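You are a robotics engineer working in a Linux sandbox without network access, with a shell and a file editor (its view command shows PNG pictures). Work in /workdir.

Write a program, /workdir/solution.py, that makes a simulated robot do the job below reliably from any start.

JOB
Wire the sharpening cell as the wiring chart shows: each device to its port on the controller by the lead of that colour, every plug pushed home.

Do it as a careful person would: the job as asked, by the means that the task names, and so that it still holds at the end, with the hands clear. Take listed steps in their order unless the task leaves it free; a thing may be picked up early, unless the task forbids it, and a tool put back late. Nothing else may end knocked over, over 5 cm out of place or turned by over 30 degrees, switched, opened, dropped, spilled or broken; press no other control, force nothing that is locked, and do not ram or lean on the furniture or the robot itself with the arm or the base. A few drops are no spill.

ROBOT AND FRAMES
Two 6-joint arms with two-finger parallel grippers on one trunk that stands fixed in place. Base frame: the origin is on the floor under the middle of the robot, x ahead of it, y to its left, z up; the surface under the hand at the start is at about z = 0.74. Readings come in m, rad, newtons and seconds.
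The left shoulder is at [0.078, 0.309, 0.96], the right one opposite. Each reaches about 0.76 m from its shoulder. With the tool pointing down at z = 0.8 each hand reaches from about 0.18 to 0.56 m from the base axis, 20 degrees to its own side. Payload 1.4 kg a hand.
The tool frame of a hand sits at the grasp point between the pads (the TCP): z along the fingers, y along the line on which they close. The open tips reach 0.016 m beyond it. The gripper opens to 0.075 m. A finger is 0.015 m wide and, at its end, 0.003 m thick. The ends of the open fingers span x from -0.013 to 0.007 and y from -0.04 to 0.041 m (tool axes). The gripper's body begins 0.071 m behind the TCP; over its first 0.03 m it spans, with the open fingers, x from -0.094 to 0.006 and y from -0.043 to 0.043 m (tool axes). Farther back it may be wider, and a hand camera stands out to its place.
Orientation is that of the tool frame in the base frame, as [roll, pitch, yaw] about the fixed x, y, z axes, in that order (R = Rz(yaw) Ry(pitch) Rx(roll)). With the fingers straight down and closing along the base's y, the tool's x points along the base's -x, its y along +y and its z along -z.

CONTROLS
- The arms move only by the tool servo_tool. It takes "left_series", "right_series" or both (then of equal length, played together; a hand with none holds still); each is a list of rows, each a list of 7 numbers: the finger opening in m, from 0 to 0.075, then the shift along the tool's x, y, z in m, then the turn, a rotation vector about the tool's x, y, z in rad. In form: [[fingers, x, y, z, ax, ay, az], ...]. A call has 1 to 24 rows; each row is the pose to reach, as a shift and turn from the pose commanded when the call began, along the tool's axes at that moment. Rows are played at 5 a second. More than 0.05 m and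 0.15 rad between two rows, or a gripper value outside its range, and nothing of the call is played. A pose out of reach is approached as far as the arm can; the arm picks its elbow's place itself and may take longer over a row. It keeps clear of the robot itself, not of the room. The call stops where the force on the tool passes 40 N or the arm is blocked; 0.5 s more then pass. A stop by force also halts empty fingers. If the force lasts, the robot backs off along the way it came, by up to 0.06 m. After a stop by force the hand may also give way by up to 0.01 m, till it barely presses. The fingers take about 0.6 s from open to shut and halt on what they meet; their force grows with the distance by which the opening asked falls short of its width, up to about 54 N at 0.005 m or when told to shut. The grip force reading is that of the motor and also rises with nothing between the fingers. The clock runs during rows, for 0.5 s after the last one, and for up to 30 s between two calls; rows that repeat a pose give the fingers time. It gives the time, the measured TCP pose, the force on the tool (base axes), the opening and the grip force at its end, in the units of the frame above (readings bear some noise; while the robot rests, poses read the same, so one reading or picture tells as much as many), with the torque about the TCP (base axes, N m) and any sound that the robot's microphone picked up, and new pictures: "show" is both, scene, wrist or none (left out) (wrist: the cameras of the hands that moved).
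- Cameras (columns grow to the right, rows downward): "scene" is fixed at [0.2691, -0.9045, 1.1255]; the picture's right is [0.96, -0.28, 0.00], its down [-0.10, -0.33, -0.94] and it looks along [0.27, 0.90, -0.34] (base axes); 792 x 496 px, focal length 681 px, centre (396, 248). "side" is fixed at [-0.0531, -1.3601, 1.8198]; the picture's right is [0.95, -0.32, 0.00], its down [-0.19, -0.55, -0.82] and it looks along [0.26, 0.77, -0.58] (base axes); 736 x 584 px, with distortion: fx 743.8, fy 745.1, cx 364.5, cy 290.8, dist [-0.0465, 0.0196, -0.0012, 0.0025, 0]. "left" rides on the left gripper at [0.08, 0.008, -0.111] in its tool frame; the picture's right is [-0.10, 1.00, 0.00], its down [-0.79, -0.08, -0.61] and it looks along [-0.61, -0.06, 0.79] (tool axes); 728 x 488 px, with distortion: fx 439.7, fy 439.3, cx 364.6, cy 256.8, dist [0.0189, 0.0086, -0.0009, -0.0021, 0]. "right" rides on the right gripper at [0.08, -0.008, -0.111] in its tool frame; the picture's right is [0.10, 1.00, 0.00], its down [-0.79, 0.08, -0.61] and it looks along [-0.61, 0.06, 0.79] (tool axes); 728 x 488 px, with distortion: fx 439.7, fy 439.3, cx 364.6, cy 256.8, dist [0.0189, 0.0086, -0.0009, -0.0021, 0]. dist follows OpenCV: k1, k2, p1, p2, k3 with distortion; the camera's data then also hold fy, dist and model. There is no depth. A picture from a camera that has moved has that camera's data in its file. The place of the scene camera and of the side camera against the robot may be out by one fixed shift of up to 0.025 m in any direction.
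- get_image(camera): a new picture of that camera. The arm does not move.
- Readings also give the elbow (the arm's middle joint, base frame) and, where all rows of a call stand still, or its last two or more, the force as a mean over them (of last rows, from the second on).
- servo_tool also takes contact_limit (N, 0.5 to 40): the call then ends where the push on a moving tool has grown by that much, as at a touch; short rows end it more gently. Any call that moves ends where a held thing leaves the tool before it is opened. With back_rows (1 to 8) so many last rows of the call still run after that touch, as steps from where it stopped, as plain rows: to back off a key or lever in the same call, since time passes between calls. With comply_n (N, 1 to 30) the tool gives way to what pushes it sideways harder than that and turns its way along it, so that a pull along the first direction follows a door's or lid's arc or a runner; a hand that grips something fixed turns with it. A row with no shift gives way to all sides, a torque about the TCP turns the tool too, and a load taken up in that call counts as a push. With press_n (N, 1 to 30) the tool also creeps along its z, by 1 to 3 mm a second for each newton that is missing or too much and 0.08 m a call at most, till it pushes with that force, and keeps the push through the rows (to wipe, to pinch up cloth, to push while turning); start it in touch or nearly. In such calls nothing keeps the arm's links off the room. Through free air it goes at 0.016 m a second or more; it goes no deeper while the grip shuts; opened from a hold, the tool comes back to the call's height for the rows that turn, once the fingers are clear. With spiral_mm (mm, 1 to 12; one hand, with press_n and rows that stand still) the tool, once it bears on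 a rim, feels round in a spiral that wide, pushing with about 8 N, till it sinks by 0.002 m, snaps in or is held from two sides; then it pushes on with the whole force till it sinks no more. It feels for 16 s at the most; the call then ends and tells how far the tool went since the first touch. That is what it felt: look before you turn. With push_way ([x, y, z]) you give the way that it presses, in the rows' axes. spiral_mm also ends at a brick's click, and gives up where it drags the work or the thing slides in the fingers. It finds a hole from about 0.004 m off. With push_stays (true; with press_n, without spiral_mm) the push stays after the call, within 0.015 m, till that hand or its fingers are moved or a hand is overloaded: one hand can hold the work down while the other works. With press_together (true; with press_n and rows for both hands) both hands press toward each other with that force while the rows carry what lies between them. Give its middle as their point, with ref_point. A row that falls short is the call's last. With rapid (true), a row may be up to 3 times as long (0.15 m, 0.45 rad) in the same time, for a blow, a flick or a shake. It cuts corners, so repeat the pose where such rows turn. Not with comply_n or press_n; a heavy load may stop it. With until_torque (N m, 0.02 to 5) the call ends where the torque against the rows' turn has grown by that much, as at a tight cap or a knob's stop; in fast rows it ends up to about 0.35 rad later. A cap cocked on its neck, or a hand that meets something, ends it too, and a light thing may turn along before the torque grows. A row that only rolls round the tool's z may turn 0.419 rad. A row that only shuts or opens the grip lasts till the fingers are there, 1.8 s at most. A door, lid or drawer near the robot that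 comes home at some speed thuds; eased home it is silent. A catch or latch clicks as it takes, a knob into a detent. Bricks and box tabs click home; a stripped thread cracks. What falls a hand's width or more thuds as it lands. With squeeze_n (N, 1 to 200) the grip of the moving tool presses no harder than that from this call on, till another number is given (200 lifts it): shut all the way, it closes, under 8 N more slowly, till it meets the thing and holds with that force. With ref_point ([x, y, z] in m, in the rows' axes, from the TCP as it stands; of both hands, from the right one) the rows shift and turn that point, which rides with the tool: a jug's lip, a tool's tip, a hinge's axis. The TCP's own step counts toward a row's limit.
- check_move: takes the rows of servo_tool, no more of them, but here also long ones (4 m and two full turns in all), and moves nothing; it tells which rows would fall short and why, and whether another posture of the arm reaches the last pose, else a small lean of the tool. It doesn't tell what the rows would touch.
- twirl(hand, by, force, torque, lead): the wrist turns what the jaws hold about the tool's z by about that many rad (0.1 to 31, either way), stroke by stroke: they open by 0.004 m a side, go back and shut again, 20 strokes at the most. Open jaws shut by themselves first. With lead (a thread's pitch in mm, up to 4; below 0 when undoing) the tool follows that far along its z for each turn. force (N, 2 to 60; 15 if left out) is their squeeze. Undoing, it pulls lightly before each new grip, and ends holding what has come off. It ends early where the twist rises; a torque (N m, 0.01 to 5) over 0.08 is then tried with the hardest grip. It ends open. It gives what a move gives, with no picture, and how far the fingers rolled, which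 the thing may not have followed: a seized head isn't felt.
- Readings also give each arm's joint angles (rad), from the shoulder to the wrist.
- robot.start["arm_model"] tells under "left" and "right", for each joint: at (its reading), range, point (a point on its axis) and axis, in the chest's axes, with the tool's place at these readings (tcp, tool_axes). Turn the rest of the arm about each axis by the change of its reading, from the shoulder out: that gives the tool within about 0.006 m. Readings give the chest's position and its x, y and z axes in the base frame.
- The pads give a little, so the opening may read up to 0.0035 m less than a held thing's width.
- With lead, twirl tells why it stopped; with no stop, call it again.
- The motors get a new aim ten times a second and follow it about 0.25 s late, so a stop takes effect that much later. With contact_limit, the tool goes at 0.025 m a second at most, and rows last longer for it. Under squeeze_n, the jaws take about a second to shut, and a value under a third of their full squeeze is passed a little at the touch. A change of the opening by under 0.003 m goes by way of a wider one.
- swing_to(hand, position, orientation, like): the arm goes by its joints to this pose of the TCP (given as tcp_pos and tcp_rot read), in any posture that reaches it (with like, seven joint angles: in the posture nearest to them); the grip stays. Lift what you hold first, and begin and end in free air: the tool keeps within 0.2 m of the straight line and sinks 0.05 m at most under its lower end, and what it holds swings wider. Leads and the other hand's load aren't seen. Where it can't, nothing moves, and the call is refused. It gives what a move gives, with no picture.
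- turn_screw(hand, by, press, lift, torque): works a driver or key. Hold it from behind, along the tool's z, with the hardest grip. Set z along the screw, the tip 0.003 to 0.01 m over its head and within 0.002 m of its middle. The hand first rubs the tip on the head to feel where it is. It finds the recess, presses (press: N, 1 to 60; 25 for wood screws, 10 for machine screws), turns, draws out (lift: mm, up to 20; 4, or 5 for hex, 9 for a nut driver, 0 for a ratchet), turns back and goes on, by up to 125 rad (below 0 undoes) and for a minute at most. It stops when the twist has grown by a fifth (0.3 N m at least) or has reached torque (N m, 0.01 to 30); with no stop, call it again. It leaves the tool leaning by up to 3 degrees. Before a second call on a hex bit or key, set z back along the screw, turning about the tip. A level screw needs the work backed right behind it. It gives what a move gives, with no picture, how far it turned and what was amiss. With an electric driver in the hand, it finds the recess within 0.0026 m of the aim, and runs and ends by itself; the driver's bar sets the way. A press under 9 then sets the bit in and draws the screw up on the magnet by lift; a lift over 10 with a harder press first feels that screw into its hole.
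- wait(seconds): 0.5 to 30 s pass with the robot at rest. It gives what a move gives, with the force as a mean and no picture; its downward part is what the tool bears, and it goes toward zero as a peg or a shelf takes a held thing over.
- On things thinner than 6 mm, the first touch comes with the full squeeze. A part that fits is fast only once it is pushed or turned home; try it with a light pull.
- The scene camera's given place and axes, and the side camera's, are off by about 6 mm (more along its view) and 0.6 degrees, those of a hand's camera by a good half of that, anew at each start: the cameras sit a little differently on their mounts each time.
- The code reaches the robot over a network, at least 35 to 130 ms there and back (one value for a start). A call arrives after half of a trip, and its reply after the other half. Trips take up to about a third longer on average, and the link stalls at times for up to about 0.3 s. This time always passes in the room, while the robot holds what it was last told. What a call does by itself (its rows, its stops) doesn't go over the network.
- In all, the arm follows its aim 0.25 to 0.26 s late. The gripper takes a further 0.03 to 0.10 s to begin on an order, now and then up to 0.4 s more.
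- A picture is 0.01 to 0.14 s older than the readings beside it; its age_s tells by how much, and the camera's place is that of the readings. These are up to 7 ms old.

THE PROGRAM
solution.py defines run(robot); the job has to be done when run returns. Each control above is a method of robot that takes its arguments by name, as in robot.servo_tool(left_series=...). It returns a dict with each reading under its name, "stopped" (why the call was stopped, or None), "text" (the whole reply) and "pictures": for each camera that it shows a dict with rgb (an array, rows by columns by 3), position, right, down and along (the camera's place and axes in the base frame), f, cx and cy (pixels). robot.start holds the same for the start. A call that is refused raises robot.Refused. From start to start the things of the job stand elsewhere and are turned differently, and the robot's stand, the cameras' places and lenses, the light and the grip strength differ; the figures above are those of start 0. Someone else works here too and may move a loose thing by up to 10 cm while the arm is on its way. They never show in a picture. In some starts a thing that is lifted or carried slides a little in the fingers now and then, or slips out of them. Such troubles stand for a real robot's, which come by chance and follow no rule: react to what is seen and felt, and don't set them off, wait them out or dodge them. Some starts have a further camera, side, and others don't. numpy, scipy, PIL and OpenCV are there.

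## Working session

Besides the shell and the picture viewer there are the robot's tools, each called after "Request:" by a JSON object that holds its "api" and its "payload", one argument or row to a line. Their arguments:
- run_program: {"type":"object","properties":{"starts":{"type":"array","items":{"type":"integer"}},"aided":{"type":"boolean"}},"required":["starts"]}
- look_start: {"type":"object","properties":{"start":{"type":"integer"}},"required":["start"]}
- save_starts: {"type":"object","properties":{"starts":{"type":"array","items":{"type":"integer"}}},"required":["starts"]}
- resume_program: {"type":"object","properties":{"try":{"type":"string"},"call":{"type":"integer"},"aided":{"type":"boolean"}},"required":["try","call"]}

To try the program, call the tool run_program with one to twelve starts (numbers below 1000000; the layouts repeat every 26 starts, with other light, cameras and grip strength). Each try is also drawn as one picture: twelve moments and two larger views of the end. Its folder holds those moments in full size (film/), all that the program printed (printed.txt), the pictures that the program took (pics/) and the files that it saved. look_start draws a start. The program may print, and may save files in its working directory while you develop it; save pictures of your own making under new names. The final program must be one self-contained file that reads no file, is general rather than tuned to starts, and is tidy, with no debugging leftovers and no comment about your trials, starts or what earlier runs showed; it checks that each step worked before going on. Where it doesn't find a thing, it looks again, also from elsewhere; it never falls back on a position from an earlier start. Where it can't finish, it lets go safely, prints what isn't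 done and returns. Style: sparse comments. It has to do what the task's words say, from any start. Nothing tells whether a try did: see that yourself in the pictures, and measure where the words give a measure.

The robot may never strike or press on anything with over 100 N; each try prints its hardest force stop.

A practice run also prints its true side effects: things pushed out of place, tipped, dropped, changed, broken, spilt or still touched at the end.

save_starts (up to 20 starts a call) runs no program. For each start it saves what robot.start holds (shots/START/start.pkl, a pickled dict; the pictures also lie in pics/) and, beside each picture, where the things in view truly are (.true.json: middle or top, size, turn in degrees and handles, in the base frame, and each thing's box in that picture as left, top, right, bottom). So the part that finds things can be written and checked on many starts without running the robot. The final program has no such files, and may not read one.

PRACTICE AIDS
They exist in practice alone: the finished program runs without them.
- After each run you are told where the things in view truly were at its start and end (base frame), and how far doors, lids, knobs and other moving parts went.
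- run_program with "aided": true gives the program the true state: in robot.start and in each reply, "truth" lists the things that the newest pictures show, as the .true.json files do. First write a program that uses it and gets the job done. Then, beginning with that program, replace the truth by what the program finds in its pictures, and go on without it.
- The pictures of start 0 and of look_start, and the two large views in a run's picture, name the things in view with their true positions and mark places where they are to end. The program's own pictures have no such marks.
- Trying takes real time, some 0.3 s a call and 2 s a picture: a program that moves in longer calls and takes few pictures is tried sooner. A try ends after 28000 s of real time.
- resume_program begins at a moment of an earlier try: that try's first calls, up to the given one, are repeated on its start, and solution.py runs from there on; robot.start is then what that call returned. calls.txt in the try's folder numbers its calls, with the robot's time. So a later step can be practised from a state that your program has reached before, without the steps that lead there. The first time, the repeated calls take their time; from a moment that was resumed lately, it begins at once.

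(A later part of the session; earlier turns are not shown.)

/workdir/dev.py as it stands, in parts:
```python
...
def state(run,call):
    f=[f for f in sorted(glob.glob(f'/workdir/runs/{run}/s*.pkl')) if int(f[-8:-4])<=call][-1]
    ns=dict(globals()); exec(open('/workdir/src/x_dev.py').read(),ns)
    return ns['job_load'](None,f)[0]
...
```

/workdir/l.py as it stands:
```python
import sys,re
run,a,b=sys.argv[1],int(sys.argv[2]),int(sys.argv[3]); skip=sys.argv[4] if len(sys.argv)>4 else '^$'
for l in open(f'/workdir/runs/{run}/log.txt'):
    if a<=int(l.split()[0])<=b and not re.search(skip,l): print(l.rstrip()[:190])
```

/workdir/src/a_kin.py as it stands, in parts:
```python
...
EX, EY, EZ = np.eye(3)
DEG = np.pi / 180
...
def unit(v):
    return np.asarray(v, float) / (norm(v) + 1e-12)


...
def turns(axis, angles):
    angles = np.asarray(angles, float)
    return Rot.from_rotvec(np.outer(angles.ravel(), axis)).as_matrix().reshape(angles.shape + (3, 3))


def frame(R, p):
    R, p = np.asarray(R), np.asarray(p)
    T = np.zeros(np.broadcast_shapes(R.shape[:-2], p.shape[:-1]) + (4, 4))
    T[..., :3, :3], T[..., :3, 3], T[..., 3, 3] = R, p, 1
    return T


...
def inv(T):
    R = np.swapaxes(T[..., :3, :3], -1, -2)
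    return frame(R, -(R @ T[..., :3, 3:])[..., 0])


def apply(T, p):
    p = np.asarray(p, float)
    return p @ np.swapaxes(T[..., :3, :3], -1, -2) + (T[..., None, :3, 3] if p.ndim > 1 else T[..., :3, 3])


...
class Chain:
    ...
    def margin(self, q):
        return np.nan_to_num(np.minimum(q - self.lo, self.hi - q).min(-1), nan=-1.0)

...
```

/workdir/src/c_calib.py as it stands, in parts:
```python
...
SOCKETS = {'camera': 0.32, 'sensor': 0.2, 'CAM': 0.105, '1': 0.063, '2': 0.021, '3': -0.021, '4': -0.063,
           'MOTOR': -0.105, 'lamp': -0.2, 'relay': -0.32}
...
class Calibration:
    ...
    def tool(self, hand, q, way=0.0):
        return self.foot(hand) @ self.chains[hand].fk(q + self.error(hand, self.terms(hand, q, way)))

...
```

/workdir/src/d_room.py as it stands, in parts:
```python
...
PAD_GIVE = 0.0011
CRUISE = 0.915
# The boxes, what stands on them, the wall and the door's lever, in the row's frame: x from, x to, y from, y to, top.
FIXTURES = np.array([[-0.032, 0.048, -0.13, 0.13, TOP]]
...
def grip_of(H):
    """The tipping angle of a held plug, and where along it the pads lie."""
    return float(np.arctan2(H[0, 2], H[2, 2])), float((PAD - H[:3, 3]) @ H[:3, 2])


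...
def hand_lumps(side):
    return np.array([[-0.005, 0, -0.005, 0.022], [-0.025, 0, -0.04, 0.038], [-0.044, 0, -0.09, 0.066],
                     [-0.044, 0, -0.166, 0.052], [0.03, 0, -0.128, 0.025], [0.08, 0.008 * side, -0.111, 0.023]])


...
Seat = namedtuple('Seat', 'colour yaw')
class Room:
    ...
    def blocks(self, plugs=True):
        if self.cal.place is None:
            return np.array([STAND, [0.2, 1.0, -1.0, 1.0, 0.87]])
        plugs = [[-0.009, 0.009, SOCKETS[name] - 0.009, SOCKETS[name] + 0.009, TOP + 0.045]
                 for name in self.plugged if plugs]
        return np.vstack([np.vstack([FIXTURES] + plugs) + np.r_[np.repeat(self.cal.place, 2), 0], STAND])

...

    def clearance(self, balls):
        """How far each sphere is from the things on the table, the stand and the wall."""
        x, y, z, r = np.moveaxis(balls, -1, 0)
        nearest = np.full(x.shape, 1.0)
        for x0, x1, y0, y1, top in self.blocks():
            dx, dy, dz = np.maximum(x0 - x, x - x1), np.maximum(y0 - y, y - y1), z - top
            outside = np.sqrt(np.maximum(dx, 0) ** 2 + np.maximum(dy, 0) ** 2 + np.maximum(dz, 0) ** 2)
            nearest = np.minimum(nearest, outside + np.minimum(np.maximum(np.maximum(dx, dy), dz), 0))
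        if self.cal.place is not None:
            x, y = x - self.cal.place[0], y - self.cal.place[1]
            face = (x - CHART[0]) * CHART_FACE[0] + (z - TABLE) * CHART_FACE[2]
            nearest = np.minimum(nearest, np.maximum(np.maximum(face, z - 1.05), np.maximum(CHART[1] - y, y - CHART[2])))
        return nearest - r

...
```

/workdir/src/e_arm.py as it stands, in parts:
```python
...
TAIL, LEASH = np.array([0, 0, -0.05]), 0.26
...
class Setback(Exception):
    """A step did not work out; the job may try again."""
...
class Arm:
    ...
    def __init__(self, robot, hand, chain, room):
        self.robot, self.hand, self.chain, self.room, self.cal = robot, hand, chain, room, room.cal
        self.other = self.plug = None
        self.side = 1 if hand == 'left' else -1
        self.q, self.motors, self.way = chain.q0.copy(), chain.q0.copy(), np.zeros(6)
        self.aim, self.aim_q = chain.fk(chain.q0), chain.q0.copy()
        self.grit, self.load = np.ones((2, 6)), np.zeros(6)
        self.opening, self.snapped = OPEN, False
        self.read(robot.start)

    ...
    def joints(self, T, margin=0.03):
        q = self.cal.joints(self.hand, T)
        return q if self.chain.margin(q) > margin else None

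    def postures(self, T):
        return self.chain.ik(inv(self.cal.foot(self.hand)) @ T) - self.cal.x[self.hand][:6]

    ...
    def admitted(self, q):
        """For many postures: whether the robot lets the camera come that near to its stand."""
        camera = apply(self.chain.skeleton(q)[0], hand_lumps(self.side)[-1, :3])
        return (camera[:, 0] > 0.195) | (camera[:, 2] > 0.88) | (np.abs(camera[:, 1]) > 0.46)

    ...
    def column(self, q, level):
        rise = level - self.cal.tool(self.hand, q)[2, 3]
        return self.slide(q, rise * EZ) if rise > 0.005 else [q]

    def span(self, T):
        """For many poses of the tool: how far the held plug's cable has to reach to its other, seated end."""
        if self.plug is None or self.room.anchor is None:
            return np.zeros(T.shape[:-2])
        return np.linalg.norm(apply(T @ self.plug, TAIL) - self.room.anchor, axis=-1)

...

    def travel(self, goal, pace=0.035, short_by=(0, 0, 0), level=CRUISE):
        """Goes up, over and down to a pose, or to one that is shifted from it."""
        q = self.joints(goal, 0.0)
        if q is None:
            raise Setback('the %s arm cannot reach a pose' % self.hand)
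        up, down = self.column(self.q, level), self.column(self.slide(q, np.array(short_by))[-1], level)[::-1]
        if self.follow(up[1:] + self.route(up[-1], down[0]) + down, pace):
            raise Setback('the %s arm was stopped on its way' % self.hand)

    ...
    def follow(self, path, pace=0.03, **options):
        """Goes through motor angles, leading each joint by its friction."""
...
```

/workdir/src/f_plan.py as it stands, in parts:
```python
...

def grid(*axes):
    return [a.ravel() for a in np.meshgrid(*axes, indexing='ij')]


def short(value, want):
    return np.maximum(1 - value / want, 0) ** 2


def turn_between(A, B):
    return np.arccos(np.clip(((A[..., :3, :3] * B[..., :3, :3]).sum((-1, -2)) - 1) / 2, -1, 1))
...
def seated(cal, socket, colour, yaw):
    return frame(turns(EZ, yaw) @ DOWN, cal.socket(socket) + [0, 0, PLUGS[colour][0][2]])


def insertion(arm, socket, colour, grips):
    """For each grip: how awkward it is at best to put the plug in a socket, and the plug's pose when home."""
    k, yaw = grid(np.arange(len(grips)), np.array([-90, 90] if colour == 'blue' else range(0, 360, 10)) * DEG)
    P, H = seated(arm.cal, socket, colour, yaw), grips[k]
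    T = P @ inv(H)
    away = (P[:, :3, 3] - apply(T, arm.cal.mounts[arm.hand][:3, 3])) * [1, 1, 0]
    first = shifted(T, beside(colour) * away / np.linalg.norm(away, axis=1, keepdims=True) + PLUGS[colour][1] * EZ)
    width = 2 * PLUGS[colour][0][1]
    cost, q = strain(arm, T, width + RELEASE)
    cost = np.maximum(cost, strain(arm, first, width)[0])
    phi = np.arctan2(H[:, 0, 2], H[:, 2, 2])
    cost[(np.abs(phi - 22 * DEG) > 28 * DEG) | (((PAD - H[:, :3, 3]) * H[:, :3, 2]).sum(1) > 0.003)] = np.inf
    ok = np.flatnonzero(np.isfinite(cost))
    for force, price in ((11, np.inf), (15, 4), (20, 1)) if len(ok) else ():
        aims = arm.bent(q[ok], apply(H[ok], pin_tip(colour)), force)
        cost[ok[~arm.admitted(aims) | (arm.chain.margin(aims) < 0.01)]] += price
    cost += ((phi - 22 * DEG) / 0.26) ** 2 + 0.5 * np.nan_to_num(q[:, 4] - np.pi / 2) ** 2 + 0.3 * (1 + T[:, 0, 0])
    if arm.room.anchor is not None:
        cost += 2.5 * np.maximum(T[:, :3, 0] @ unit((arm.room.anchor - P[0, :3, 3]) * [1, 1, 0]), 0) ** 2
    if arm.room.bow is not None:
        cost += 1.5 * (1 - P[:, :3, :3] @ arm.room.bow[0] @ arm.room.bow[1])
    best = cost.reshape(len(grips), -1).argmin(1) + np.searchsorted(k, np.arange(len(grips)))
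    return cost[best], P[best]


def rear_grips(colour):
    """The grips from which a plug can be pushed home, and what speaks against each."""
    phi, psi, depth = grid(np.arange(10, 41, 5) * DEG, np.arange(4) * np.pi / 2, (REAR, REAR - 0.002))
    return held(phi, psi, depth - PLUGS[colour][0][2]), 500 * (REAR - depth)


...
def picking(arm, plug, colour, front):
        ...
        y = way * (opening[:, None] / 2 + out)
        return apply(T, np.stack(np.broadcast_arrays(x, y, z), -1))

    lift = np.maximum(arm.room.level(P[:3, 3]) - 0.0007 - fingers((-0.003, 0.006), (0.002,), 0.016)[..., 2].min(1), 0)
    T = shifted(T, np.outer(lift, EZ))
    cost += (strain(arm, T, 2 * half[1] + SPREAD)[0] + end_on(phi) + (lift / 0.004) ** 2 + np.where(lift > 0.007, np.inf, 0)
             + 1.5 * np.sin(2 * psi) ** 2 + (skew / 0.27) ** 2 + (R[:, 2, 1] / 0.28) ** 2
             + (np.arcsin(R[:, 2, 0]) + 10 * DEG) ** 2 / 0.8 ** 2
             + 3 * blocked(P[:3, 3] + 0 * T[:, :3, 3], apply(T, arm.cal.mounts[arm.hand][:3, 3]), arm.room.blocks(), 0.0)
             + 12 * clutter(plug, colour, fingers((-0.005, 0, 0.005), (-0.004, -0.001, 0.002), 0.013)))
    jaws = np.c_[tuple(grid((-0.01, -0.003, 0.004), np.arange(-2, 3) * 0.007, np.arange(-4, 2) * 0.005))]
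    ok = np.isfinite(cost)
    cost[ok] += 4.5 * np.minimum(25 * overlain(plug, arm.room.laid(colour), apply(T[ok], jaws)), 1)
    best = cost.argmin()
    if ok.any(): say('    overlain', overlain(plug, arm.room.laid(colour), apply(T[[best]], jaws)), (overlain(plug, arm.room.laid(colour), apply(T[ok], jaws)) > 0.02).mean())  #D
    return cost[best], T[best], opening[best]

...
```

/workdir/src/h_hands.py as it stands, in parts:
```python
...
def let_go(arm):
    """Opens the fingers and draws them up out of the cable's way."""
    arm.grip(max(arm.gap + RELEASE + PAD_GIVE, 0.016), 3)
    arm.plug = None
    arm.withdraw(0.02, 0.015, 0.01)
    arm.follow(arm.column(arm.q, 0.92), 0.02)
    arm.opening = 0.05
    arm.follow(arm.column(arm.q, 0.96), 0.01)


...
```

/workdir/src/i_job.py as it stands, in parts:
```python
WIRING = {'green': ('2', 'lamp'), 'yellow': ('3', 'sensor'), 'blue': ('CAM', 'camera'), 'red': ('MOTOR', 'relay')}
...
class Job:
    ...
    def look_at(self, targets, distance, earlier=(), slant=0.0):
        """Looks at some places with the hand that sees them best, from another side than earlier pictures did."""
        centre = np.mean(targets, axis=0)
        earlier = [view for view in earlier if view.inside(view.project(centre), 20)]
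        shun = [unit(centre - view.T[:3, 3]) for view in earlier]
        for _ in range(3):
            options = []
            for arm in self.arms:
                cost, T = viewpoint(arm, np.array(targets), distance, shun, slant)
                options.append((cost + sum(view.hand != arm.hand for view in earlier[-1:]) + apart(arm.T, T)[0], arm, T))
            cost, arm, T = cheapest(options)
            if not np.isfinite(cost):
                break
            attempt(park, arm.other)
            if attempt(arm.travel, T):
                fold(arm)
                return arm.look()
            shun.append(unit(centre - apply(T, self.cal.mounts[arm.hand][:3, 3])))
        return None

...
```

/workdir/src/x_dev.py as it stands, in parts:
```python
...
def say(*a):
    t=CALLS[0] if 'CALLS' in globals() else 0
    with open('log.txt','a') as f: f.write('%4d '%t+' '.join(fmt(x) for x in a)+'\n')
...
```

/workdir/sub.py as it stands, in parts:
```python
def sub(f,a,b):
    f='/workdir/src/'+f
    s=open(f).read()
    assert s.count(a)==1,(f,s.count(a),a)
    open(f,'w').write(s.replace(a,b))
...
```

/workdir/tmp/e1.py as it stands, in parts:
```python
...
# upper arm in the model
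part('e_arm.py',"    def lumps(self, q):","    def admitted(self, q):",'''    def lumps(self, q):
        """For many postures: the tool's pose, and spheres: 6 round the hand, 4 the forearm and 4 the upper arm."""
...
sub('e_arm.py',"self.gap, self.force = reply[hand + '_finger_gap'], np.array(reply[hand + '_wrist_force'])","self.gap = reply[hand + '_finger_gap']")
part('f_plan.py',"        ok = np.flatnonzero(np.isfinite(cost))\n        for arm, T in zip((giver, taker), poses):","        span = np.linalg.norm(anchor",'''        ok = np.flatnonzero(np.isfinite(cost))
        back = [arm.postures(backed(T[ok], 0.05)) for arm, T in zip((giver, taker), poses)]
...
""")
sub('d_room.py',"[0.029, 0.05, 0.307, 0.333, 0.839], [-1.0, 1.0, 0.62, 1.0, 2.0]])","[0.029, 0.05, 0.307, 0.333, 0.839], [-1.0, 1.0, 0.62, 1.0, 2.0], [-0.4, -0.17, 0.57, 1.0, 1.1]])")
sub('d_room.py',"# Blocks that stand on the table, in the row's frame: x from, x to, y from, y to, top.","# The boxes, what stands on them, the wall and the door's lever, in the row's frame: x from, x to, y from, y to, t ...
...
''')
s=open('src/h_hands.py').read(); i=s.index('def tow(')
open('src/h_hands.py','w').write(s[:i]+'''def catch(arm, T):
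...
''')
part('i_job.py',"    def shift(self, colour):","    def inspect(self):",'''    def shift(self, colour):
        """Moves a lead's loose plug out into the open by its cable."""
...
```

View /workdir/tmp/m.png

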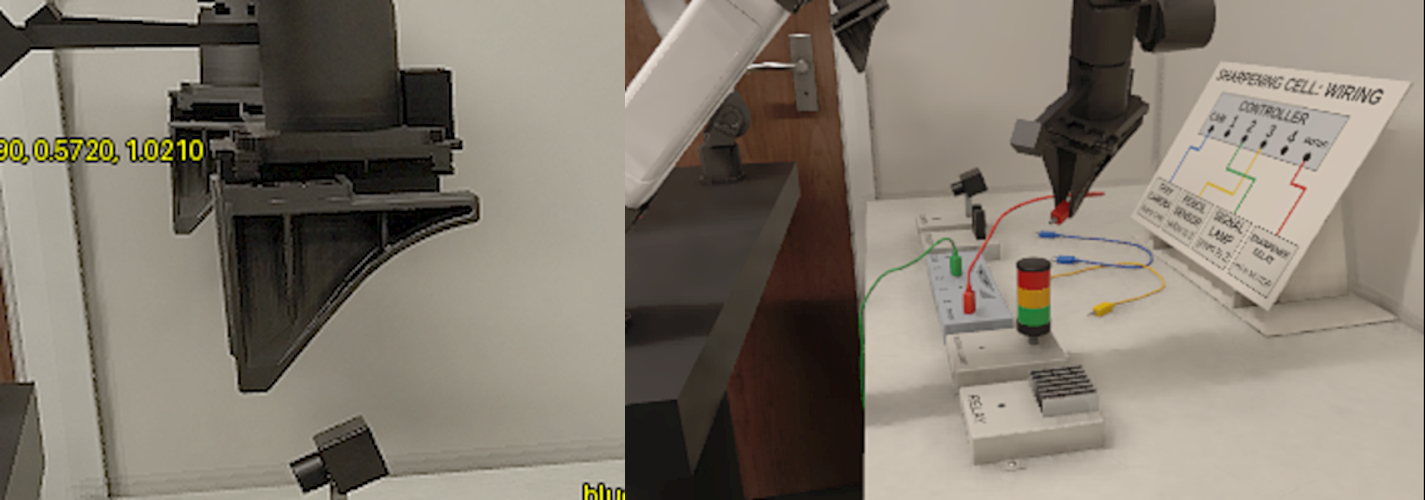

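```bash
cd /workdir && grep -h " tow [lr]" runs/03[6-9]_*/log.txt runs/040_*/log.txt | sed -E 's/^ *//' | awk '{print}' | cut -c1-90 | sort -t'p' -k2 | awk '{g=$NF; print (g<0.0005?"MISS":"hit "), $0}' | sort | cut -c1-80; cat src/x_dev.py | sed -n 1,94p
```

```text
MISS 150 tow left (0.477 0.027 0.754) (-3.1 -0.1 13.0) gap 0.0002
MISS 510 tow left (0.483 0.132 0.756) (3.9 -2.1 8.9) gap 0
MISS 649 tow left (0.514 0.181 0.778) (0.449 -0.091 -0.628) gap 0
MISS 740 tow right (0.483 -0.251 0.785) (-0.244 -0.607 0.441) gap 0
MISS 751 tow right (0.483 -0.251 0.785) (1.6 0.6 1.7) gap 0
MISS 754 tow right (0.328 0.055 0.755) (0.6 1.1 2.3) gap 0
MISS 772 tow right (0.494 -0.113 0.755) (-5.1 -3.4 4.7) gap 0
MISS 776 tow right (0.483 -0.253 0.785) (-1.0 0.6 -0.6) gap 0.0002
MISS 788 tow right (0.498 -0.266 0.766) (-1.9 -0.2 1.1) gap 0
MISS 850 tow right (0.500 -0.111 0.755) (-1.5 -1.7 4.3) gap 0
MISS 860 tow right (0.498 -0.139 0.847) (0.002 0.331 -0.364) gap 0
MISS 909 tow right (0.501 -0.100 0.757) (-0.047 -0.563 0.045) gap 0
MISS 918 tow right (0.497 -0.111 0.769) (0.004 -0.162 0.727) gap 0
MISS 923 tow right (0.488 -0.235 0.776) (-10.8 2.0 4.6) gap 0.0002
MISS 961 tow right (0.480 -0.254 0.768) (2.3 2.0 1.4) gap 0.0001
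hit  1020 tow left (0.288 0.133 0.755) (-3.1 2.6 3.6) gap 0.0016
hit  1043 tow left (0.477 0.060 0.755) (-0.209 -0.276 0.916) gap 0.0021
hit  1161 tow left (0.338 -0.004 0.781) (0.577 -0.534 -0.224) gap 0.0025
hit  1210 tow right (0.424 -0.118 0.830) (1.1 0.8 -0.5) gap 0.0018
hit  1229 tow right (0.460 -0.024 0.809) (0.1 -0.1 -2.8) gap 0.002
hit  1295 tow right (0.314 -0.017 0.780) (-0.208 0.408 -0.040) gap 0.0021
hit  1364 tow right (0.476 -0.107 0.755) (-0.009 0.019 0.159) gap 0.0168
hit  1385 tow left (0.302 -0.093 0.755) (-3.3 4.3 4.5) gap 0.0025
hit  1422 tow right (0.490 -0.238 0.755) (1.4 0.5 1.4) gap 0.005
hit  1447 tow right (0.335 -0.118 0.803) (0.0 0.1 -1.2) gap 0.0026
hit  149 tow left (0.500 0.135 0.755) (-6.3 -0.4 0.4) gap 0.0023
hit  1564 tow left (0.311 -0.009 0.792) (-0.2 1.8 -0.3) gap 0.0022
hit  1567 tow right (0.469 -0.137 0.785) (-1.5 2.7 0.8) gap 0.0019
hit  165 tow right (0.476 0.021 0.754) (-0.889 0.652 0.938) gap 0.0119
hit  1784 tow left (0.403 0.265 0.804) (-6.0 -0.8 0.1) gap 0.0028
hit  355 tow right (0.456 -0.118 0.755) (-0.006 0.102 -0.549) gap 0.0021
hit  422 tow left (0.592 0.251 0.756) (-0.528 0.083 0.653) gap 0.0011
hit  483 tow right (0.485 -0.138 0.755) (-2.0 -0.9 -0.2) gap 0.0018
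hit  498 tow left (0.483 0.131 0.755) (-0.2 -0.4 1.6) gap 0.0087
hit  500 tow left (0.528 0.192 0.755) (-0.880 0.267 -0.961) gap 0.0022
hit  505 tow left (0.529 0.173 0.755) (-4.9 -1.2 -0.4) gap 0.0022
hit  516 tow left (0.518 0.172 0.755) (0.194 -0.264 0.840) gap 0.0023
hit  556 tow left (0.481 0.103 0.755) (-3.3 2.1 -0.0) gap 0.0018
hit  562 tow left (0.498 0.151 0.755) (-1.7 0.2 -0.1) gap 0.0017
hit  614 tow left (0.565 0.105 0.755) (0.844 0.446 0.152) gap 0.0014
hit  710 tow right (0.485 -0.159 0.755) (-2.5 -1.1 4.1) gap 0.0025
hit  724 tow right (0.436 -0.146 0.785) (-0.225 0.664 0.793) gap 0.0018
hit  828 tow left (0.470 0.099 0.755) (-0.8 1.3 1.9) gap 0.0053
hit  830 tow right (0.430 -0.274 0.785) (3.9 0.6 1.3) gap 0.0019
hit  839 tow left (0.474 0.097 0.755) (-2.0 1.9 0.4) gap 0.0022
hit  888 tow right (0.501 -0.038 0.786) (1.2 -0.0 1.2) gap 0.0017
hit  901 tow right (0.506 -0.113 0.820) (-0.7 -0.6 -2.4) gap 0.0019
hit  949 tow left (0.493 0.117 0.763) (-0.6 0.5 -2.1) gap 0.0019
hit  979 tow right (0.522 -0.151 0.755) (-2.9 -0.8 0.7) gap 0.0018
hit  981 tow right (0.400 -0.052 0.817) (-0.808 0.061 -0.772) gap 0.0026
import pickle, time, sys, traceback
TIMES={}
np.set_printoptions(precision=3,suppress=True,linewidth=200)
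NUM=[0]; LOG=[]
def show(v): return (255*np.clip(v.rgb*.75,0,1)**.8).astype(np.uint8)
def fmt(a):
    if isinstance(a,(float,np.floating)): return '%.4g'%a if abs(a)<.1 else '%.2f'%a
    if isinstance(a,np.ndarray) and a.dtype.kind=='f': return '('+' '.join(('%.3f' if np.abs(a).max()<1.001 else '%.1f')%x for x in a.ravel())+')'
    return str(a)
def say(*a):
    t=CALLS[0] if 'CALLS' in globals() else 0
    with open('log.txt','a') as f: f.write('%4d '%t+' '.join(fmt(x) for x in a)+'\n')
def gripinfo(H):
    phi,s=grip_of(H); R=turns(-EY,phi)@H[:3,:3]; off=(PAD-H[:3,3])@np.cross(EY,H[:3,2])
    return '[phi %.1f psi %.0f s %.1f off %.1f y %.1f]'%(phi/DEG,np.arctan2(R[1,0],R[0,0])/DEG,s*1e3,off*1e3,H[1,3]*1e3)
def draw_plug(im,v,colour,C,col=(255,0,255)):
    half,pin,_=PLUGS[colour]
    p,n,rad=plug_outline(v,colour,C); P=apply(C,p); uv=v.pixels(P)+n*(rad*v.f[0]/P[:,2])[:,None]
    for u in np.vstack([uv,v.pixels(apply(C,[[0,0,half[2]+pin]]))]):
        if v.inside(u,1): im[int(round(u[1])),int(round(u[0]))]=col
    return im
def crop(im,u,r=90,k=2):
    return cv2.resize(cv2.getRectSubPix(im,(2*r,2*r),(float(round(u[0]))+.5,float(round(u[1]))+.5)),None,fx=k,fy=k,interpolation=cv2.INTER_NEAREST)
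def put(n,im): cv2.imwrite(n+'.jpg',im[...,::-1],[1,93])
def dump(tag,views,colour,Cs=None,marks=()):
    n='d%04d_%s'%(CALLS[0],tag)
    with open('views.pkl','ab') as f: pickle.dump((tag,colour,Cs,[{k:getattr(v,k,None) for k in ('call','hand','T','tool','mount','fitted','q','way','hands')} for v in (views if isinstance(views,list) else [views])]),f)
    if Cs is not None:
        im=show(views)
        for C in Cs:
            try: draw_plug(im,views,colour,C)
            except Exception: pass
        return put(n,im)
    o=[]
    for v in views if isinstance(views,list) else [views]:
        im=show(v)
        try:
            draw_plug(im,v,colour,v.fitted)
            for m in marks:
                u=np.round(v.project(m)).astype(int)
                if v.inside(u,1): im[u[1],u[0]]=(0,255,255)
            o.append(crop(im,np.clip(v.project(marks[0])+[0,30] if len(marks) else v.pixels(v.fitted[:3,3]),90,v.size-90)))
        except Exception: o.append(cv2.resize(im,(360,360)))
    put(n,np.hstack(o))
UP={}; VERBOSE=[0]; TRUTH=[None]; CALLS=[0]
def truthof(view,P,colour):
    T=TRUTH[0]
    if not T: return ''
    T=[t for t in (T['things'] if isinstance(T,dict) else T) if t['name']==colour+' plug']
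    if not T: return ''
    half,pin,_=PLUGS[colour]; c=apply(P,[0,0,pin/2-.005])
    t=min(T,key=lambda t:norm(t['centre']-c))
    return 'TRUE %s tilt %s yaw %s'%(fmt((c-t['centre'])*1e3),t.get('tilt'),t.get('yaw'))
def truths(colour):
    T=TRUTH[0]
    if not T: return ''
    return 'TRUE '+' '.join('%s t%s y%s z%s'%(t['centre'],t.get('tilt'),t.get('yaw'),t.get('foot_top_z')) for t in (T['things'] if isinstance(T,dict) else T) if t['name']==colour+' plug')
T0=time.time()
class Spy:
    def __init__(s,robot): s.r=robot; s.start=robot.start; s.Refused=robot.Refused
    def __getattr__(s,n):
        def f(**k):
            t0=time.time()
            try: r=getattr(s.r,n)(**k)
            except s.Refused as e: say('   ! REFUSED',n,str(e)[:150]); raise
            CALLS[0]+=1; TIMES[n]=round(TIMES.get(n,0)+time.time()-t0,1); TIMES['cpu']=round(time.process_time()); TIMES['sim']=r.get('time_s'); TIMES['wall']=round(time.time()-T0)
            if r.get('truth'):
                TRUTH[0]=T=r['truth']
                for t in (T['things'] if isinstance(T,dict) else T):
                    if t['name'].endswith(' plug') and t.get('tilt',90)<15 and .78<t['centre'][2]<.789:
                        key=(t['name'][0],min(UP,key=lambda k:abs(k[1]-t['centre'][1])+(k[0]!=t['name'][0]),default=(0,9))[1])
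                        if key not in UP or abs(key[1]-t['centre'][1])>.01: key=(t['name'][0],t['centre'][1])
                        now=round((t['centre'][2]-(.782 if key[0] in 'yg' else .784))*1e3)
                        if UP.get(key)!=now: say('  UP',key[0],key[1],now,'tilt',t.get('tilt'))
                        UP[key]=now
            ex={a[:22]:str(b)[:110] for a,b in r.items() if 'out of reach' in a or 'sound' in a or 'heard' in a or 'micro' in a}
            if ex or r.get('stopped'): say('   !',n,r.get('stopped'),ex)
            return r
        return f
def job_save(job,name=None,**kw):
    rs=[a.robot for a in job.arms]
    for a in job.arms: a.robot=None; a.reply={k:v for k,v in a.reply.items() if k!='pictures'}
    d=lambda o:{k:v for k,v in o.__dict__.items()}
    S=dict(cal={k:v for k,v in d(job.cal).items() if k!='chains'},chains={h:d(c) for h,c in job.cal.chains.items()},room=dict(labels=job.room.labels,tried=job.room.tried,anchor=job.room.anchor,bow=job.room.bow,plugged={k:tuple(v) for k,v in job.room.plugged.items()}),
        arms=[{k:v for k,v in d(a).items() if k not in('chain','cal','room','other')} for a in job.arms],job={k:v for k,v in d(job).items() if k not in('cal','room','arms','robot')},calls=CALLS[0],kw=kw)
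    pickle.dump(S,open(name or 's%04d.pkl'%CALLS[0],'wb'))
    for a,r in zip(job.arms,rs): a.robot=r
def job_load(robot,name):
    S=pickle.load(open(name,'rb'))
    def mk(C,d): o=C.__new__(C); o.__dict__.update(d); return o
    job=mk(Job,S['job']); job.robot=robot; job.cal=mk(Calibration,S['cal']); job.cal.chains={h:mk(Chain,c) for h,c in S['chains'].items()}
    job.room=mk(Room,{'anchor':None,'bow':None,'popped':False,'labels':{},**S['room']}); job.room.cal=job.cal; job.room.plugged={k:Seat(*v) for k,v in job.room.plugged.items()}; job.arms=[mk(Arm,{'load':np.zeros(6),**a}) for a in S['arms']]
    for a,b in zip(job.arms,job.arms[::-1]): a.robot,a.chain,a.cal,a.room,a.other=robot,job.cal.chains[a.hand],job.cal,job.room,b
    CALLS[0]=S['calls']; return job,S['kw']
```

```bash
cd /workdir && cat src/a_kin.py | sed -n 1,75p
```

```text
from collections import namedtuple
from functools import lru_cache
from itertools import combinations, permutations, product

import cv2
import numpy as np
from scipy.ndimage import map_coordinates
from scipy.spatial import cKDTree
from scipy.spatial.transform import Rotation as Rot

JOINTS = [0, 1, 3, 4, 5, 6]
DOWN = np.diag([-1.0, 1.0, -1.0])
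EX, EY, EZ = np.eye(3)
DEG = np.pi / 180


def norm(v):
    return float(np.linalg.norm(v))


def unit(v):
    return np.asarray(v, float) / (norm(v) + 1e-12)


def rot(w):
    return cv2.Rodrigues(np.asarray(w, float).reshape(3))[0]


def rotvec(R):
    return Rot.from_matrix(R).as_rotvec()


def turns(axis, angles):
    angles = np.asarray(angles, float)
    return Rot.from_rotvec(np.outer(angles.ravel(), axis)).as_matrix().reshape(angles.shape + (3, 3))


def frame(R, p):
    R, p = np.asarray(R), np.asarray(p)
    T = np.zeros(np.broadcast_shapes(R.shape[:-2], p.shape[:-1]) + (4, 4))
    T[..., :3, :3], T[..., :3, 3], T[..., 3, 3] = R, p, 1
    return T


def shifted(T, d):
    return frame(T[..., :3, :3], T[..., :3, 3] + d)


def backed(T, distance):
    return shifted(T, -distance * T[..., :3, 2])


def inv(T):
    R = np.swapaxes(T[..., :3, :3], -1, -2)
    return frame(R, -(R @ T[..., :3, 3:])[..., 0])


def apply(T, p):
    p = np.asarray(p, float)
    return p @ np.swapaxes(T[..., :3, :3], -1, -2) + (T[..., None, :3, 3] if p.ndim > 1 else T[..., :3, 3])


def cheapest(options):
    return min(options, key=lambda option: option[0])


def squared(M):
    u, _, vt = np.linalg.svd(M)
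    return u @ vt


def between(A, B, s):
    R = rot(s * rotvec(B[:3, :3] @ A[:3, :3].T)) @ A[:3, :3]
    return frame(R, A[:3, 3] + s * (B[:3, 3] - A[:3, 3]))
```

```bash
cd /workdir && cp -r src old/src_041pre && python3 - <<'E'
from sub import *
sub('f_plan.py', '''def grid(*axes):
    return [a.ravel() for a in np.meshgrid(*axes, indexing='ij')]


def short(value, want):
    return np.maximum(1 - value / want, 0) ** 2


''', '')
sub('a_kin.py', '''def cheapest(options):''', '''def grid(*axes):
    return [a.ravel() for a in np.meshgrid(*axes, indexing='ij')]


def short(value, want):
    return np.maximum(1 - value / want, 0) ** 2


def cheapest(options):''')
sub('d_room.py', '''    def clearance(self, balls):''', '''    def under_arch(self, places):
        """How deep places lie in the space that a lead may arch over when both its ends are seated."""
        depth = np.full(np.shape(places)[:-1], -1.0)
        for (a, first), (b, second) in combinations(self.plugged.items(), 2):
            if first.colour == second.colour:
                x, y, z = np.moveaxis(places - (self.cal.socket(a) + self.cal.socket(b)) / 2, -1, 0)
                depth = np.where(np.abs(y) < abs(SOCKETS[a] - SOCKETS[b]) / 2 + 0.03, ARCH - np.hypot(x, z - 0.025), depth)
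        return depth

    def clearance(self, balls):''')
sub('d_room.py', "CRUISE = 0.915\n", "CRUISE, ARCH = 0.915, 0.137\n")
sub('f_plan.py', '''    away = (P[:, :3, 3] - apply(T, arm.cal.mounts[arm.hand][:3, 3])) * [1, 1, 0]
''', '''    camera = apply(T, arm.camera)
    away = (P[:, :3, 3] - camera) * [1, 1, 0]
''')
sub('f_plan.py', '''    if arm.room.anchor is not None:
        cost += 2.5''', '''    cost += 80 * np.maximum(arm.room.under_arch(camera), 0)
    if arm.room.anchor is not None:
        cost += 2.5''')
sub('f_plan.py', "apply(T, arm.cal.mounts[arm.hand][:3, 3]), arm.room.blocks(), 0.0)", "apply(T, arm.camera), arm.room.blocks(), 0.0)")
sub('i_job.py', "apply(T, self.cal.mounts[arm.hand][:3, 3])", "apply(T, arm.camera)")
sub('e_arm.py', """        self.side = 1 if hand == 'left' else -1
""", """        self.side = 1 if hand == 'left' else -1
        self.camera = hand_lumps(self.side)[-1, :3]
""")
sub('e_arm.py', "hand_lumps(self.side)[-1, :3])\n        return (camera", "self.camera)\n        return (camera")
sub('e_arm.py', '''    def travel(self, goal, pace=0.035, short_by=(0, 0, 0), level=CRUISE):
        """Goes up, over and down to a pose, or to one that is shifted from it."""
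        q = self.joints(goal, 0.0)
        if q is None:
            raise Setback('the %s arm cannot reach a pose' % self.hand)
''', '''    def climb(self):
        """Goes straight up in short steps; returns whether nothing held the hand down."""
        for level in np.arange(CRUISE, self.T[2, 3] + 0.015, -0.035)[::-1]:
            path = self.column(self.q, level)
            stopped = self.follow(path, 0.015)
            say('climb', self.hand, level, (self.T - self.cal.tool(self.hand, path[-1]))[:3, 3] * 1e3, np.array(self.reply[self.hand + '_wrist_force']), self.plug is not None)  #D
            if stopped or self.T[2, 3] < self.cal.tool(self.hand, path[-1])[2, 3] - 0.013:
                return False
        return True

    def slip_out(self):
        """Takes the camera low and forward, out from under a cable that arches over it."""
        turn, tip, height = grid(np.arange(-3, 4) * 15 * DEG, np.arange(4) * 12 * DEG, (0.855, 0.87, 0.885, 0.9))
        R = self.T[:3, :3] @ turns(-EY, tip)
        start = apply(self.T, self.camera) * [1, 1, 0] + np.outer(height, EZ) - R @ self.camera
        way = turns(EZ, turn) @ unit(-self.T[:3, 0] * [1, 1, 0])
        poses = frame(R[:, None], start[:, None] + np.linspace(0.02, 0.17, 6)[:, None] * way[:, None])
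        paths = self.postures(poses.reshape(-1, 4, 4))
        free = (self.chain.margin(paths) > 0.03) & (self.clearance(np.nan_to_num(paths)) > 0.002)
        ok = free.reshape(len(R), -1).all(1) & (self.span(poses).max(1) < LEASH)
        say('SLIP OUT', self.hand, self.T[:3, 3], apply(self.T, self.camera), ok.sum())  #D
        if ok.any():
            best = np.where(ok, turn ** 2 + tip ** 2 + 30 * height, np.inf).argmin()
            say('  slip', turn[best] / DEG, tip[best] / DEG, height[best])  #D
            self.follow(paths.reshape(len(R), -1, 6)[best], 0.012)

    def leave(self):
        """Rises from among the seated leads without pulling on them."""
        for _ in range(2):
            if self.room.under_arch(apply(self.T, self.camera)) < -0.05 or self.climb():
                return
            self.slip_out()

    def travel(self, goal, pace=0.035, short_by=(0, 0, 0), level=CRUISE):
        """Goes up, over and down to a pose, or to one that is shifted from it."""
        q = self.joints(goal, 0.0)
        if q is None:
            raise Setback('the %s arm cannot reach a pose' % self.hand)
        self.leave()
''')
sub('h_hands.py', """    arm.follow(arm.column(arm.q, 0.92), 0.02)
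""", """    arm.leave()
    arm.follow(arm.column(arm.q, 0.92), 0.02)
""")
sub('x_dev.py', "{'load':np.zeros(6),**a}", "{'load':np.zeros(6),'camera':hand_lumps(a['side'])[-1,:3],**a}")
E
grep -n "mounts\[" src/[d-i]*.py | cut -c1-150
cat > tmp/f2.py <<'E'
from dev import *
import sys
for run in ['040_start53','040_start67','040_start50','040_start48','040_start72']:
    job=state(run,300); room=job.room; room.tried.clear(); room.anchor=room.bow=None
    print(run,job.cal.place)
    for colour,(p,d) in WIRING.items():
      for socket in (p,d):
        room.plugged={n:Seat(c,0) for c,ns in WIRING.items() for n in ns if c!=colour}
        out=[]
        for arm in job.arms:
          for A in (-1,0.137):
            globals()['ARCH']=A
            g,c=rear_grips(colour); cost,P=insertion(arm,socket,colour,g); k=(cost+c).argmin()
            T=P[k]@inv(g[k])
            out.append('%4.1f phi%2.0f az%4.0f'%((cost+c)[k],grip_of(g[k])[0]/DEG,np.degrees(np.arctan2(T[1,0],-T[0,0]))) if np.isfinite(cost[k]) else ' '*17)
        print('  %-6s L %s > %s   R %s > %s'%(socket,*out))
E
PYTHONPATH=$PYTHONPATH:. python3 tmp/f2.py
```

```text
040_start53 [ 0.408 -0.03 ]
  2      L  0.1 phi20 az  10 >  0.1 phi20 az  10   R  0.1 phi20 az -10 >  0.1 phi20 az -10
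  lamp   L                   >                     R  0.4 phi30 az   0 >  0.4 phi30 az   0
  3      L  0.1 phi25 az   0 >  0.1 phi25 az   0   R  0.0 phi20 az -10 >  0.0 phi20 az -10
  sensor L  0.0 phi20 az  10 >  0.0 phi20 az  10   R  1.2 phi35 az -70 >  1.2 phi35 az -70
  CAM    L  0.1 phi20 az   0 >  0.1 phi20 az   0   R  0.1 phi25 az   0 >  0.1 phi25 az   0
  camera L  1.4 phi35 az   0 >  1.4 phi35 az   0   R                   >                  
  MOTOR  L  1.3 phi35 az  10 >  1.3 phi35 az  10   R  0.0 phi20 az -10 >  0.0 phi20 az -10
  relay  L                   >                     R  0.0 phi20 az   0 >  0.0 phi20 az   0
040_start67 [ 0.351 -0.033]
  2      L  0.1 phi20 az  10 >  0.1 phi20 az  10   R  0.1 phi20 az -10 >  0.1 phi20 az -10
  lamp   L  2.2 phi40 az  70 >  2.2 phi40 az  70   R  2.3 phi40 az  70 >  2.3 phi40 az  70
  3      L  0.1 phi20 az  10 >  0.1 phi20 az  10   R  0.1 phi20 az -10 >  0.1 phi20 az -10
  sensor L  0.0 phi20 az  10 >  0.0 phi20 az  10   R  0.8 phi30 az -80 >  0.8 phi30 az -80
  CAM    L  0.1 phi20 az   0 >  0.1 phi20 az   0   R  0.1 phi20 az   0 >  0.1 phi20 az   0
  camera L  3.8 phi25 az  90 >  3.8 phi25 az  90   R                   >                  
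  MOTOR  L  0.4 phi25 az  10 >  0.4 phi25 az  10   R  0.0 phi20 az -10 >  0.0 phi20 az -10
  relay  L                   >                     R  0.0 phi20 az   0 >  0.0 phi20 az   0
040_start50 [0.404 0.018]
  2      L  0.1 phi20 az  10 >  0.1 phi20 az  10   R  0.1 phi20 az -10 >  0.1 phi20 az -10
  lamp   L  2.2 phi40 az  70 >  2.2 phi40 az  70   R  0.4 phi30 az   0 >  0.4 phi30 az   0
  3      L  0.1 phi20 az  10 >  0.1 phi20 az  10   R  0.1 phi20 az -10 >  0.1 phi20 az -10
  sensor L  0.0 phi20 az   0 >  0.0 phi20 az   0   R  2.7 phi40 az -70 >  2.7 phi40 az -70
  CAM    L  0.1 phi20 az   0 >  0.1 phi20 az   0   R  1.1 phi30 az   0 >  1.1 phi30 az   0
  camera L  1.4 phi35 az   0 >  1.4 phi35 az   0   R                   >                  
  MOTOR  L  0.4 phi25 az  10 >  0.4 phi25 az  10   R  0.1 phi20 az -10 >  0.1 phi20 az -10
  relay  L                   >                     R  0.0 phi20 az   0 >  0.0 phi20 az   0
040_start48 [0.399 0.018]
  2      L  0.1 phi20 az  10 >  0.1 phi20 az  10   R  0.1 phi20 az -10 >  0.1 phi20 az -10
  lamp   L  2.1 phi40 az  70 >  2.1 phi40 az  70   R  0.4 phi30 az   0 >  0.4 phi30 az   0
  3      L  0.1 phi20 az  10 >  0.1 phi20 az  10   R  0.1 phi20 az -10 >  0.1 phi20 az -10
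  sensor L  0.0 phi20 az  10 >  0.0 phi20 az  10   R  3.0 phi40 az -70 >  3.0 phi40 az -70
  CAM    L  0.1 phi20 az   0 >  0.1 phi20 az   0   R  1.3 phi35 az   0 >  1.3 phi35 az   0
  camera L  1.4 phi35 az   0 >  1.4 phi35 az   0   R                   >                  
  MOTOR  L  0.3 phi25 az  10 >  0.3 phi25 az  10   R  0.1 phi20 az -10 >  0.1 phi20 az -10
  relay  L                   >                     R  0.0 phi20 az   0 >  0.0 phi20 az   0
040_start72 [0.397 0.016]
  2      L  0.1 phi20 az  10 >  0.1 phi20 az  10   R  0.1 phi20 az -10 >  0.1 phi20 az -10
  lamp   L  2.1 phi40 az  70 >  2.1 phi40 az  70   R  0.4 phi30 az   0 >  0.4 phi30 az   0
  3      L  0.1 phi20 az  10 >  0.1 phi20 az  10   R  0.1 phi20 az -10 >  0.1 phi20 az -10
  sensor L  0.0 phi20 az   0 >  0.0 phi20 az   0   R  2.9 phi40 az -70 >  2.9 phi40 az -70
  CAM    L  0.0 phi20 az   0 >  0.0 phi20 az   0   R  1.2 phi35 az   0 >  1.2 phi35 az   0
  camera L  2.4 phi35 az   0 >  2.4 phi35 az   0   R                   >                  
  MOTOR  L  0.1 phi25 az  10 >  0.1 phi25 az  10   R  0.0 phi20 az -10 >  0.0 phi20 az -10
  relay  L                   >                     R  0.0 phi20 az   0 >  0.0 phi20 az   0
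```

```bash
cd /workdir && python3 l.py 040_start67 1060 3000 "option|overlain|fit|again|UP|in hand|lower|hole|landed|push|low |aim|meet|take|squeeze|at |shut|touch|seat" | cut -c1-210 | head -90
```

```text
1069 insert green 2 right 0.17 q2 1.96
1082 cable by 400 (4.3 5.0)
1082 RAKE (-0.288 0.958 0.000) -4.50 0.045
1143    ! servo_tool None {'heard': 'snap'}
1146 DONE green 2
1153 ATTEMPT failed the right arm was stopped on its way
1156   label sensor 0.73 (2.4 3.9)
1156 stands sensor height 0.75 miss -0.54 slant 67.69 tilt 0.0924 0.78 0 TRUE (-0.1 2.2 -0.2) tilt 1 yaw 50.0
1159   label CAM 0 (-6.0 -6.0)
1159 stands CAM height 3.87 miss 4.25 slant 67.31 tilt 2.19 0.66 0.09589 TRUE (1.9 4.3 0.1) tilt 2 yaw -179.0
1159   label 2 0 (-6.0 -6.0)
1159 stands 2 height 3.85 miss 6.75 slant 66.04 tilt 2.85 0.65 0.09722 TRUE (1.1 4.8 0.5) tilt 1 yaw -68.0
1159   label 3 0 (-6.0 -6.0)
1159 stands 3 height 1.64 miss 5.06 slant 65.45 tilt 0.67 0.70 0.01351 TRUE (-1.1 2.5 -0.1) tilt 0 yaw -150.0
1159   label MOTOR 0 (-6.0 -6.0)
1159 stands MOTOR height 6.52 miss 5.69 slant 66.20 tilt 14.68 0.55 0.42 TRUE (7.3 -1.8 1.7) tilt 0 yaw -20.0
1162   label CAM 0.53 (-0.6 -3.9)
1162 stands CAM height -0.13 miss 0.85 slant 69.51 tilt 1.35 0.73 0.13 TRUE (-4.0 -6.7 -0.9) tilt 2 yaw -179.0
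1162   label 2 0.78 (0.600 -0.300)
1162 stands 2 height 1.40 miss 0.06141 slant 66.24 tilt 0.58 0.67 0 TRUE (-1.9 -0.7 -0.1) tilt 1 yaw -68.0
1162   label 3 0.89 (0.300 0.300)
1162 stands 3 height 0.99 miss -0.43 slant 63.99 tilt 1.10 0.77 0 TRUE (-2.3 -1.0 -0.2) tilt 0 yaw -150.0
1162   label MOTOR 0.92 (0.600 0.900)
1162 stands MOTOR height 0.55 miss -0.56 slant 58.41 tilt 2.12 0.83 0 TRUE (-1.9 -1.0 0.2) tilt 0 yaw -20.0
1165   label 2 0.86 (0.900 -0.900)
1165 stands 2 height 1.36 miss -0.14 slant 67.24 tilt 1.79 0.83 0.01449 TRUE (-1.7 -5.6 -0.1) tilt 1 yaw -68.0
1167   label relay 0.67 (-1.2 -2.1)
1167 stands relay height 0.29 miss -0.19 slant 67.12 tilt 0.74 0.83 0 TRUE (-4.6 -5.1 0.1) tilt 1 yaw 0.0
1170 find green 0 left [] 0 TRUE [0.235, -0.034, 0.53] t19 y41.0 z[0.503, 0.556] [0.355, -0.009, 0.782] t1 y-68.0 z[0.757, 0.808]
1172 find green 1 left [] 0 TRUE [0.235, -0.034, 0.53] t19 y41.0 z[0.503, 0.556] [0.355, -0.009, 0.782] t1 y-68.0 z[0.757, 0.808]
1174 find green 2 left [] 0 TRUE [0.235, -0.034, 0.53] t19 y41.0 z[0.503, 0.556] [0.355, -0.009, 0.782] t1 y-68.0 z[0.757, 0.808]
1176 find green 3 left [] 0 TRUE [0.235, -0.034, 0.53] t19 y41.0 z[0.503, 0.556] [0.355, -0.009, 0.782] t1 y-68.0 z[0.757, 0.808]
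1178 find green 4 left [] 0 TRUE [0.235, -0.034, 0.53] t19 y41.0 z[0.503, 0.556] [0.355, -0.009, 0.782] t1 y-68.0 z[0.757, 0.808]
1181 find green 5 right [] 0 TRUE [0.235, -0.034, 0.53] t19 y41.0 z[0.503, 0.556] [0.355, -0.009, 0.782] t1 y-68.0 z[0.757, 0.808]
1184 find green 6 left [] 0 TRUE [0.235, -0.034, 0.53] t19 y41.0 z[0.503, 0.556] [0.355, -0.009, 0.782] t1 y-68.0 z[0.757, 0.808]
1187 find green 7 left [] 0 TRUE [0.235, -0.034, 0.53] t19 y41.0 z[0.503, 0.556] [0.355, -0.009, 0.782] t1 y-68.0 z[0.757, 0.808]
1189 find green 8 left [] 0 TRUE [0.235, -0.034, 0.53] t19 y41.0 z[0.503, 0.556] [0.355, -0.009, 0.782] t1 y-68.0 z[0.757, 0.808]
1192 find green 9 right [] 0 TRUE [0.235, -0.034, 0.53] t19 y41.0 z[0.503, 0.556] [0.355, -0.009, 0.782] t1 y-68.0 z[0.757, 0.808]
1192 SETBACK green no loose green plug is in sight
1212 SETBACK green the green cable is not in sight
1217 find green 0 right [] 0 TRUE [0.235, -0.034, 0.53] t19 y41.0 z[0.503, 0.556] [0.355, -0.009, 0.782] t1 y-68.0 z[0.757, 0.808]
1219 find green 1 right [] 0 TRUE [0.235, -0.034, 0.53] t19 y41.0 z[0.503, 0.556] [0.355, -0.009, 0.782] t1 y-68.0 z[0.757, 0.808]
1221 find green 2 right [] 0 TRUE [0.235, -0.034, 0.53] t19 y41.0 z[0.503, 0.556] [0.355, -0.009, 0.782] t1 y-68.0 z[0.757, 0.808]
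1224 find green 3 right [] 0 TRUE [0.235, -0.034, 0.53] t19 y41.0 z[0.503, 0.556] [0.355, -0.009, 0.782] t1 y-68.0 z[0.757, 0.808]
1226 find green 4 right [] 0 TRUE [0.235, -0.034, 0.53] t19 y41.0 z[0.503, 0.556] [0.355, -0.009, 0.782] t1 y-68.0 z[0.757, 0.808]
1228 find green 5 right [] 0 TRUE [0.235, -0.034, 0.53] t19 y41.0 z[0.503, 0.556] [0.355, -0.009, 0.782] t1 y-68.0 z[0.757, 0.808]
1231 find green 6 right [] 0 TRUE [0.235, -0.034, 0.53] t19 y41.0 z[0.503, 0.556] [0.355, -0.009, 0.782] t1 y-68.0 z[0.757, 0.808]
1236 find green 7 left [] 0 TRUE [0.235, -0.034, 0.53] t19 y41.0 z[0.503, 0.556] [0.355, -0.009, 0.782] t1 y-68.0 z[0.757, 0.808]
1239 find green 8 right [] 0 TRUE [0.235, -0.034, 0.53] t19 y41.0 z[0.503, 0.556] [0.355, -0.009, 0.782] t1 y-68.0 z[0.757, 0.808]
1239 SETBACK green no loose green plug is in sight
1259 SETBACK green the green cable is not in sight
1264 find green 0 right [] 0 TRUE [0.235, -0.034, 0.53] t19 y41.0 z[0.503, 0.556] [0.355, -0.009, 0.782] t1 y-68.0 z[0.757, 0.808]
1266 find green 1 right [] 0 TRUE [0.235, -0.034, 0.53] t19 y41.0 z[0.503, 0.556] [0.355, -0.009, 0.782] t1 y-68.0 z[0.757, 0.808]
1268 find green 2 right [] 0 TRUE [0.235, -0.034, 0.53] t19 y41.0 z[0.503, 0.556] [0.355, -0.009, 0.782] t1 y-68.0 z[0.757, 0.808]
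1271 find green 3 right [] 0 TRUE [0.235, -0.034, 0.53] t19 y41.0 z[0.503, 0.556] [0.355, -0.009, 0.782] t1 y-68.0 z[0.757, 0.808]
1273 find green 4 right [] 0 TRUE [0.235, -0.034, 0.53] t19 y41.0 z[0.503, 0.556] [0.355, -0.009, 0.782] t1 y-68.0 z[0.757, 0.808]
1275 find green 5 right [] 0 TRUE [0.235, -0.034, 0.53] t19 y41.0 z[0.503, 0.556] [0.355, -0.009, 0.782] t1 y-68.0 z[0.757, 0.808]
1278 find green 6 right [] 0 TRUE [0.235, -0.034, 0.53] t19 y41.0 z[0.503, 0.556] [0.355, -0.009, 0.782] t1 y-68.0 z[0.757, 0.808]
1283 find green 7 left [] 0 TRUE [0.235, -0.034, 0.53] t19 y41.0 z[0.503, 0.556] [0.355, -0.009, 0.782] t1 y-68.0 z[0.757, 0.808]
1286 find green 8 right [] 0 TRUE [0.235, -0.034, 0.53] t19 y41.0 z[0.503, 0.556] [0.355, -0.009, 0.782] t1 y-68.0 z[0.757, 0.808]
1286 SETBACK green no loose green plug is in sight
1306 shift green (0.337 -0.006 0.802) 7 20 776 42.35
1306 shift green (0.337 -0.006 0.802) 7 20 776 42.35
1306 SETBACK green the green cable is out of reach
1326 SETBACK green the green cable is not in sight
1333 ATTEMPT failed the right arm was stopped on its way
1335   label sensor 0.72 (1.2 4.2)
1335 stands sensor height 0.74 miss -0.54 slant 67.80 tilt 0.24 0.78 0 TRUE (-1.4 2.7 -0.2) tilt 1 yaw 50.0
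1338   label CAM 0 (-6.0 -6.0)
1338 stands CAM height 1.86 miss 3.95 slant 66.99 tilt 3.03 0.71 0.06849 TRUE (-1.0 3.0 -0.5) tilt 2 yaw -179.0
1338   label 2 0 (-6.0 -6.0)
1338 stands 2 height 2.55 miss 6.93 slant 65.79 tilt 2.95 0.67 0.11 TRUE (-1.0 4.5 0.2) tilt 1 yaw -68.0
1338   label 3 0 (-6.0 -6.0)
1338 stands 3 height 1.10 miss 4.76 slant 65.29 tilt 2.82 0.75 0.01389 TRUE (-2.4 2.3 -0.3) tilt 0 yaw -150.0
1338   label MOTOR 0 (-6.0 -6.0)
1338 stands MOTOR height 5.01 miss 4.82 slant 65.91 tilt 12.00 0.51 0.45 TRUE (4.4 -1.6 1.3) tilt 0 yaw -20.0
1341   label CAM 0.54 (-0.3 -3.0)
1341 stands CAM height -0.44 miss 0.97 slant 69.73 tilt 1.38 0.77 0.09859 TRUE (-4.0 -6.1 -1.0) tilt 2 yaw -179.0
1341   label 2 0.78 (0.600 0.000)
1341 stands 2 height 1.15 miss -0.08322 slant 66.48 tilt 2.27 0.66 0.01351 TRUE (-2.0 -0.6 -0.1) tilt 1 yaw -68.0
1341   label 3 0.89 (0.600 0.600)
1341 stands 3 height 1.11 miss -0.28 slant 64.30 tilt 1.00 0.77 0 TRUE (-2.1 -0.3 -0.2) tilt 0 yaw -150.0
1341   label MOTOR 0.92 (0.9 1.2)
1341 stands MOTOR height 0.45 miss -0.46 slant 58.74 tilt 2.32 0.85 0 TRUE (-1.7 -0.6 0.2) tilt 0 yaw -20.0
1346   label relay 0.67 (-0.9 -2.4)
1346 stands relay height 0.35 miss -0.16 slant 67.03 tilt 0.66 0.83 0 TRUE (-4.3 -5.4 0.1) tilt 1 yaw 0.0
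1348 find blue 0 left [] 1 TRUE [0.355, 0.289, 0.784] t2 y-180.0 z[0.761, 0.808] [0.354, 0.075, 0.784] t2 y-179.0 z[0.761, 0.808]
1350 find blue 1 left ['(0.352 0.288 0.784)'] 0 TRUE [0.355, 0.289, 0.784] t2 y-180.0 z[0.761, 0.808] [0.354, 0.075, 0.784] t2 y-179.0 z[0.761, 0.808]
1350 plan blue camera 11.31 (0.352 0.288 0.784) (-0.019 0.071 -0.997) left rear
1366    ! servo_tool None {'heard': 'pop'}
```

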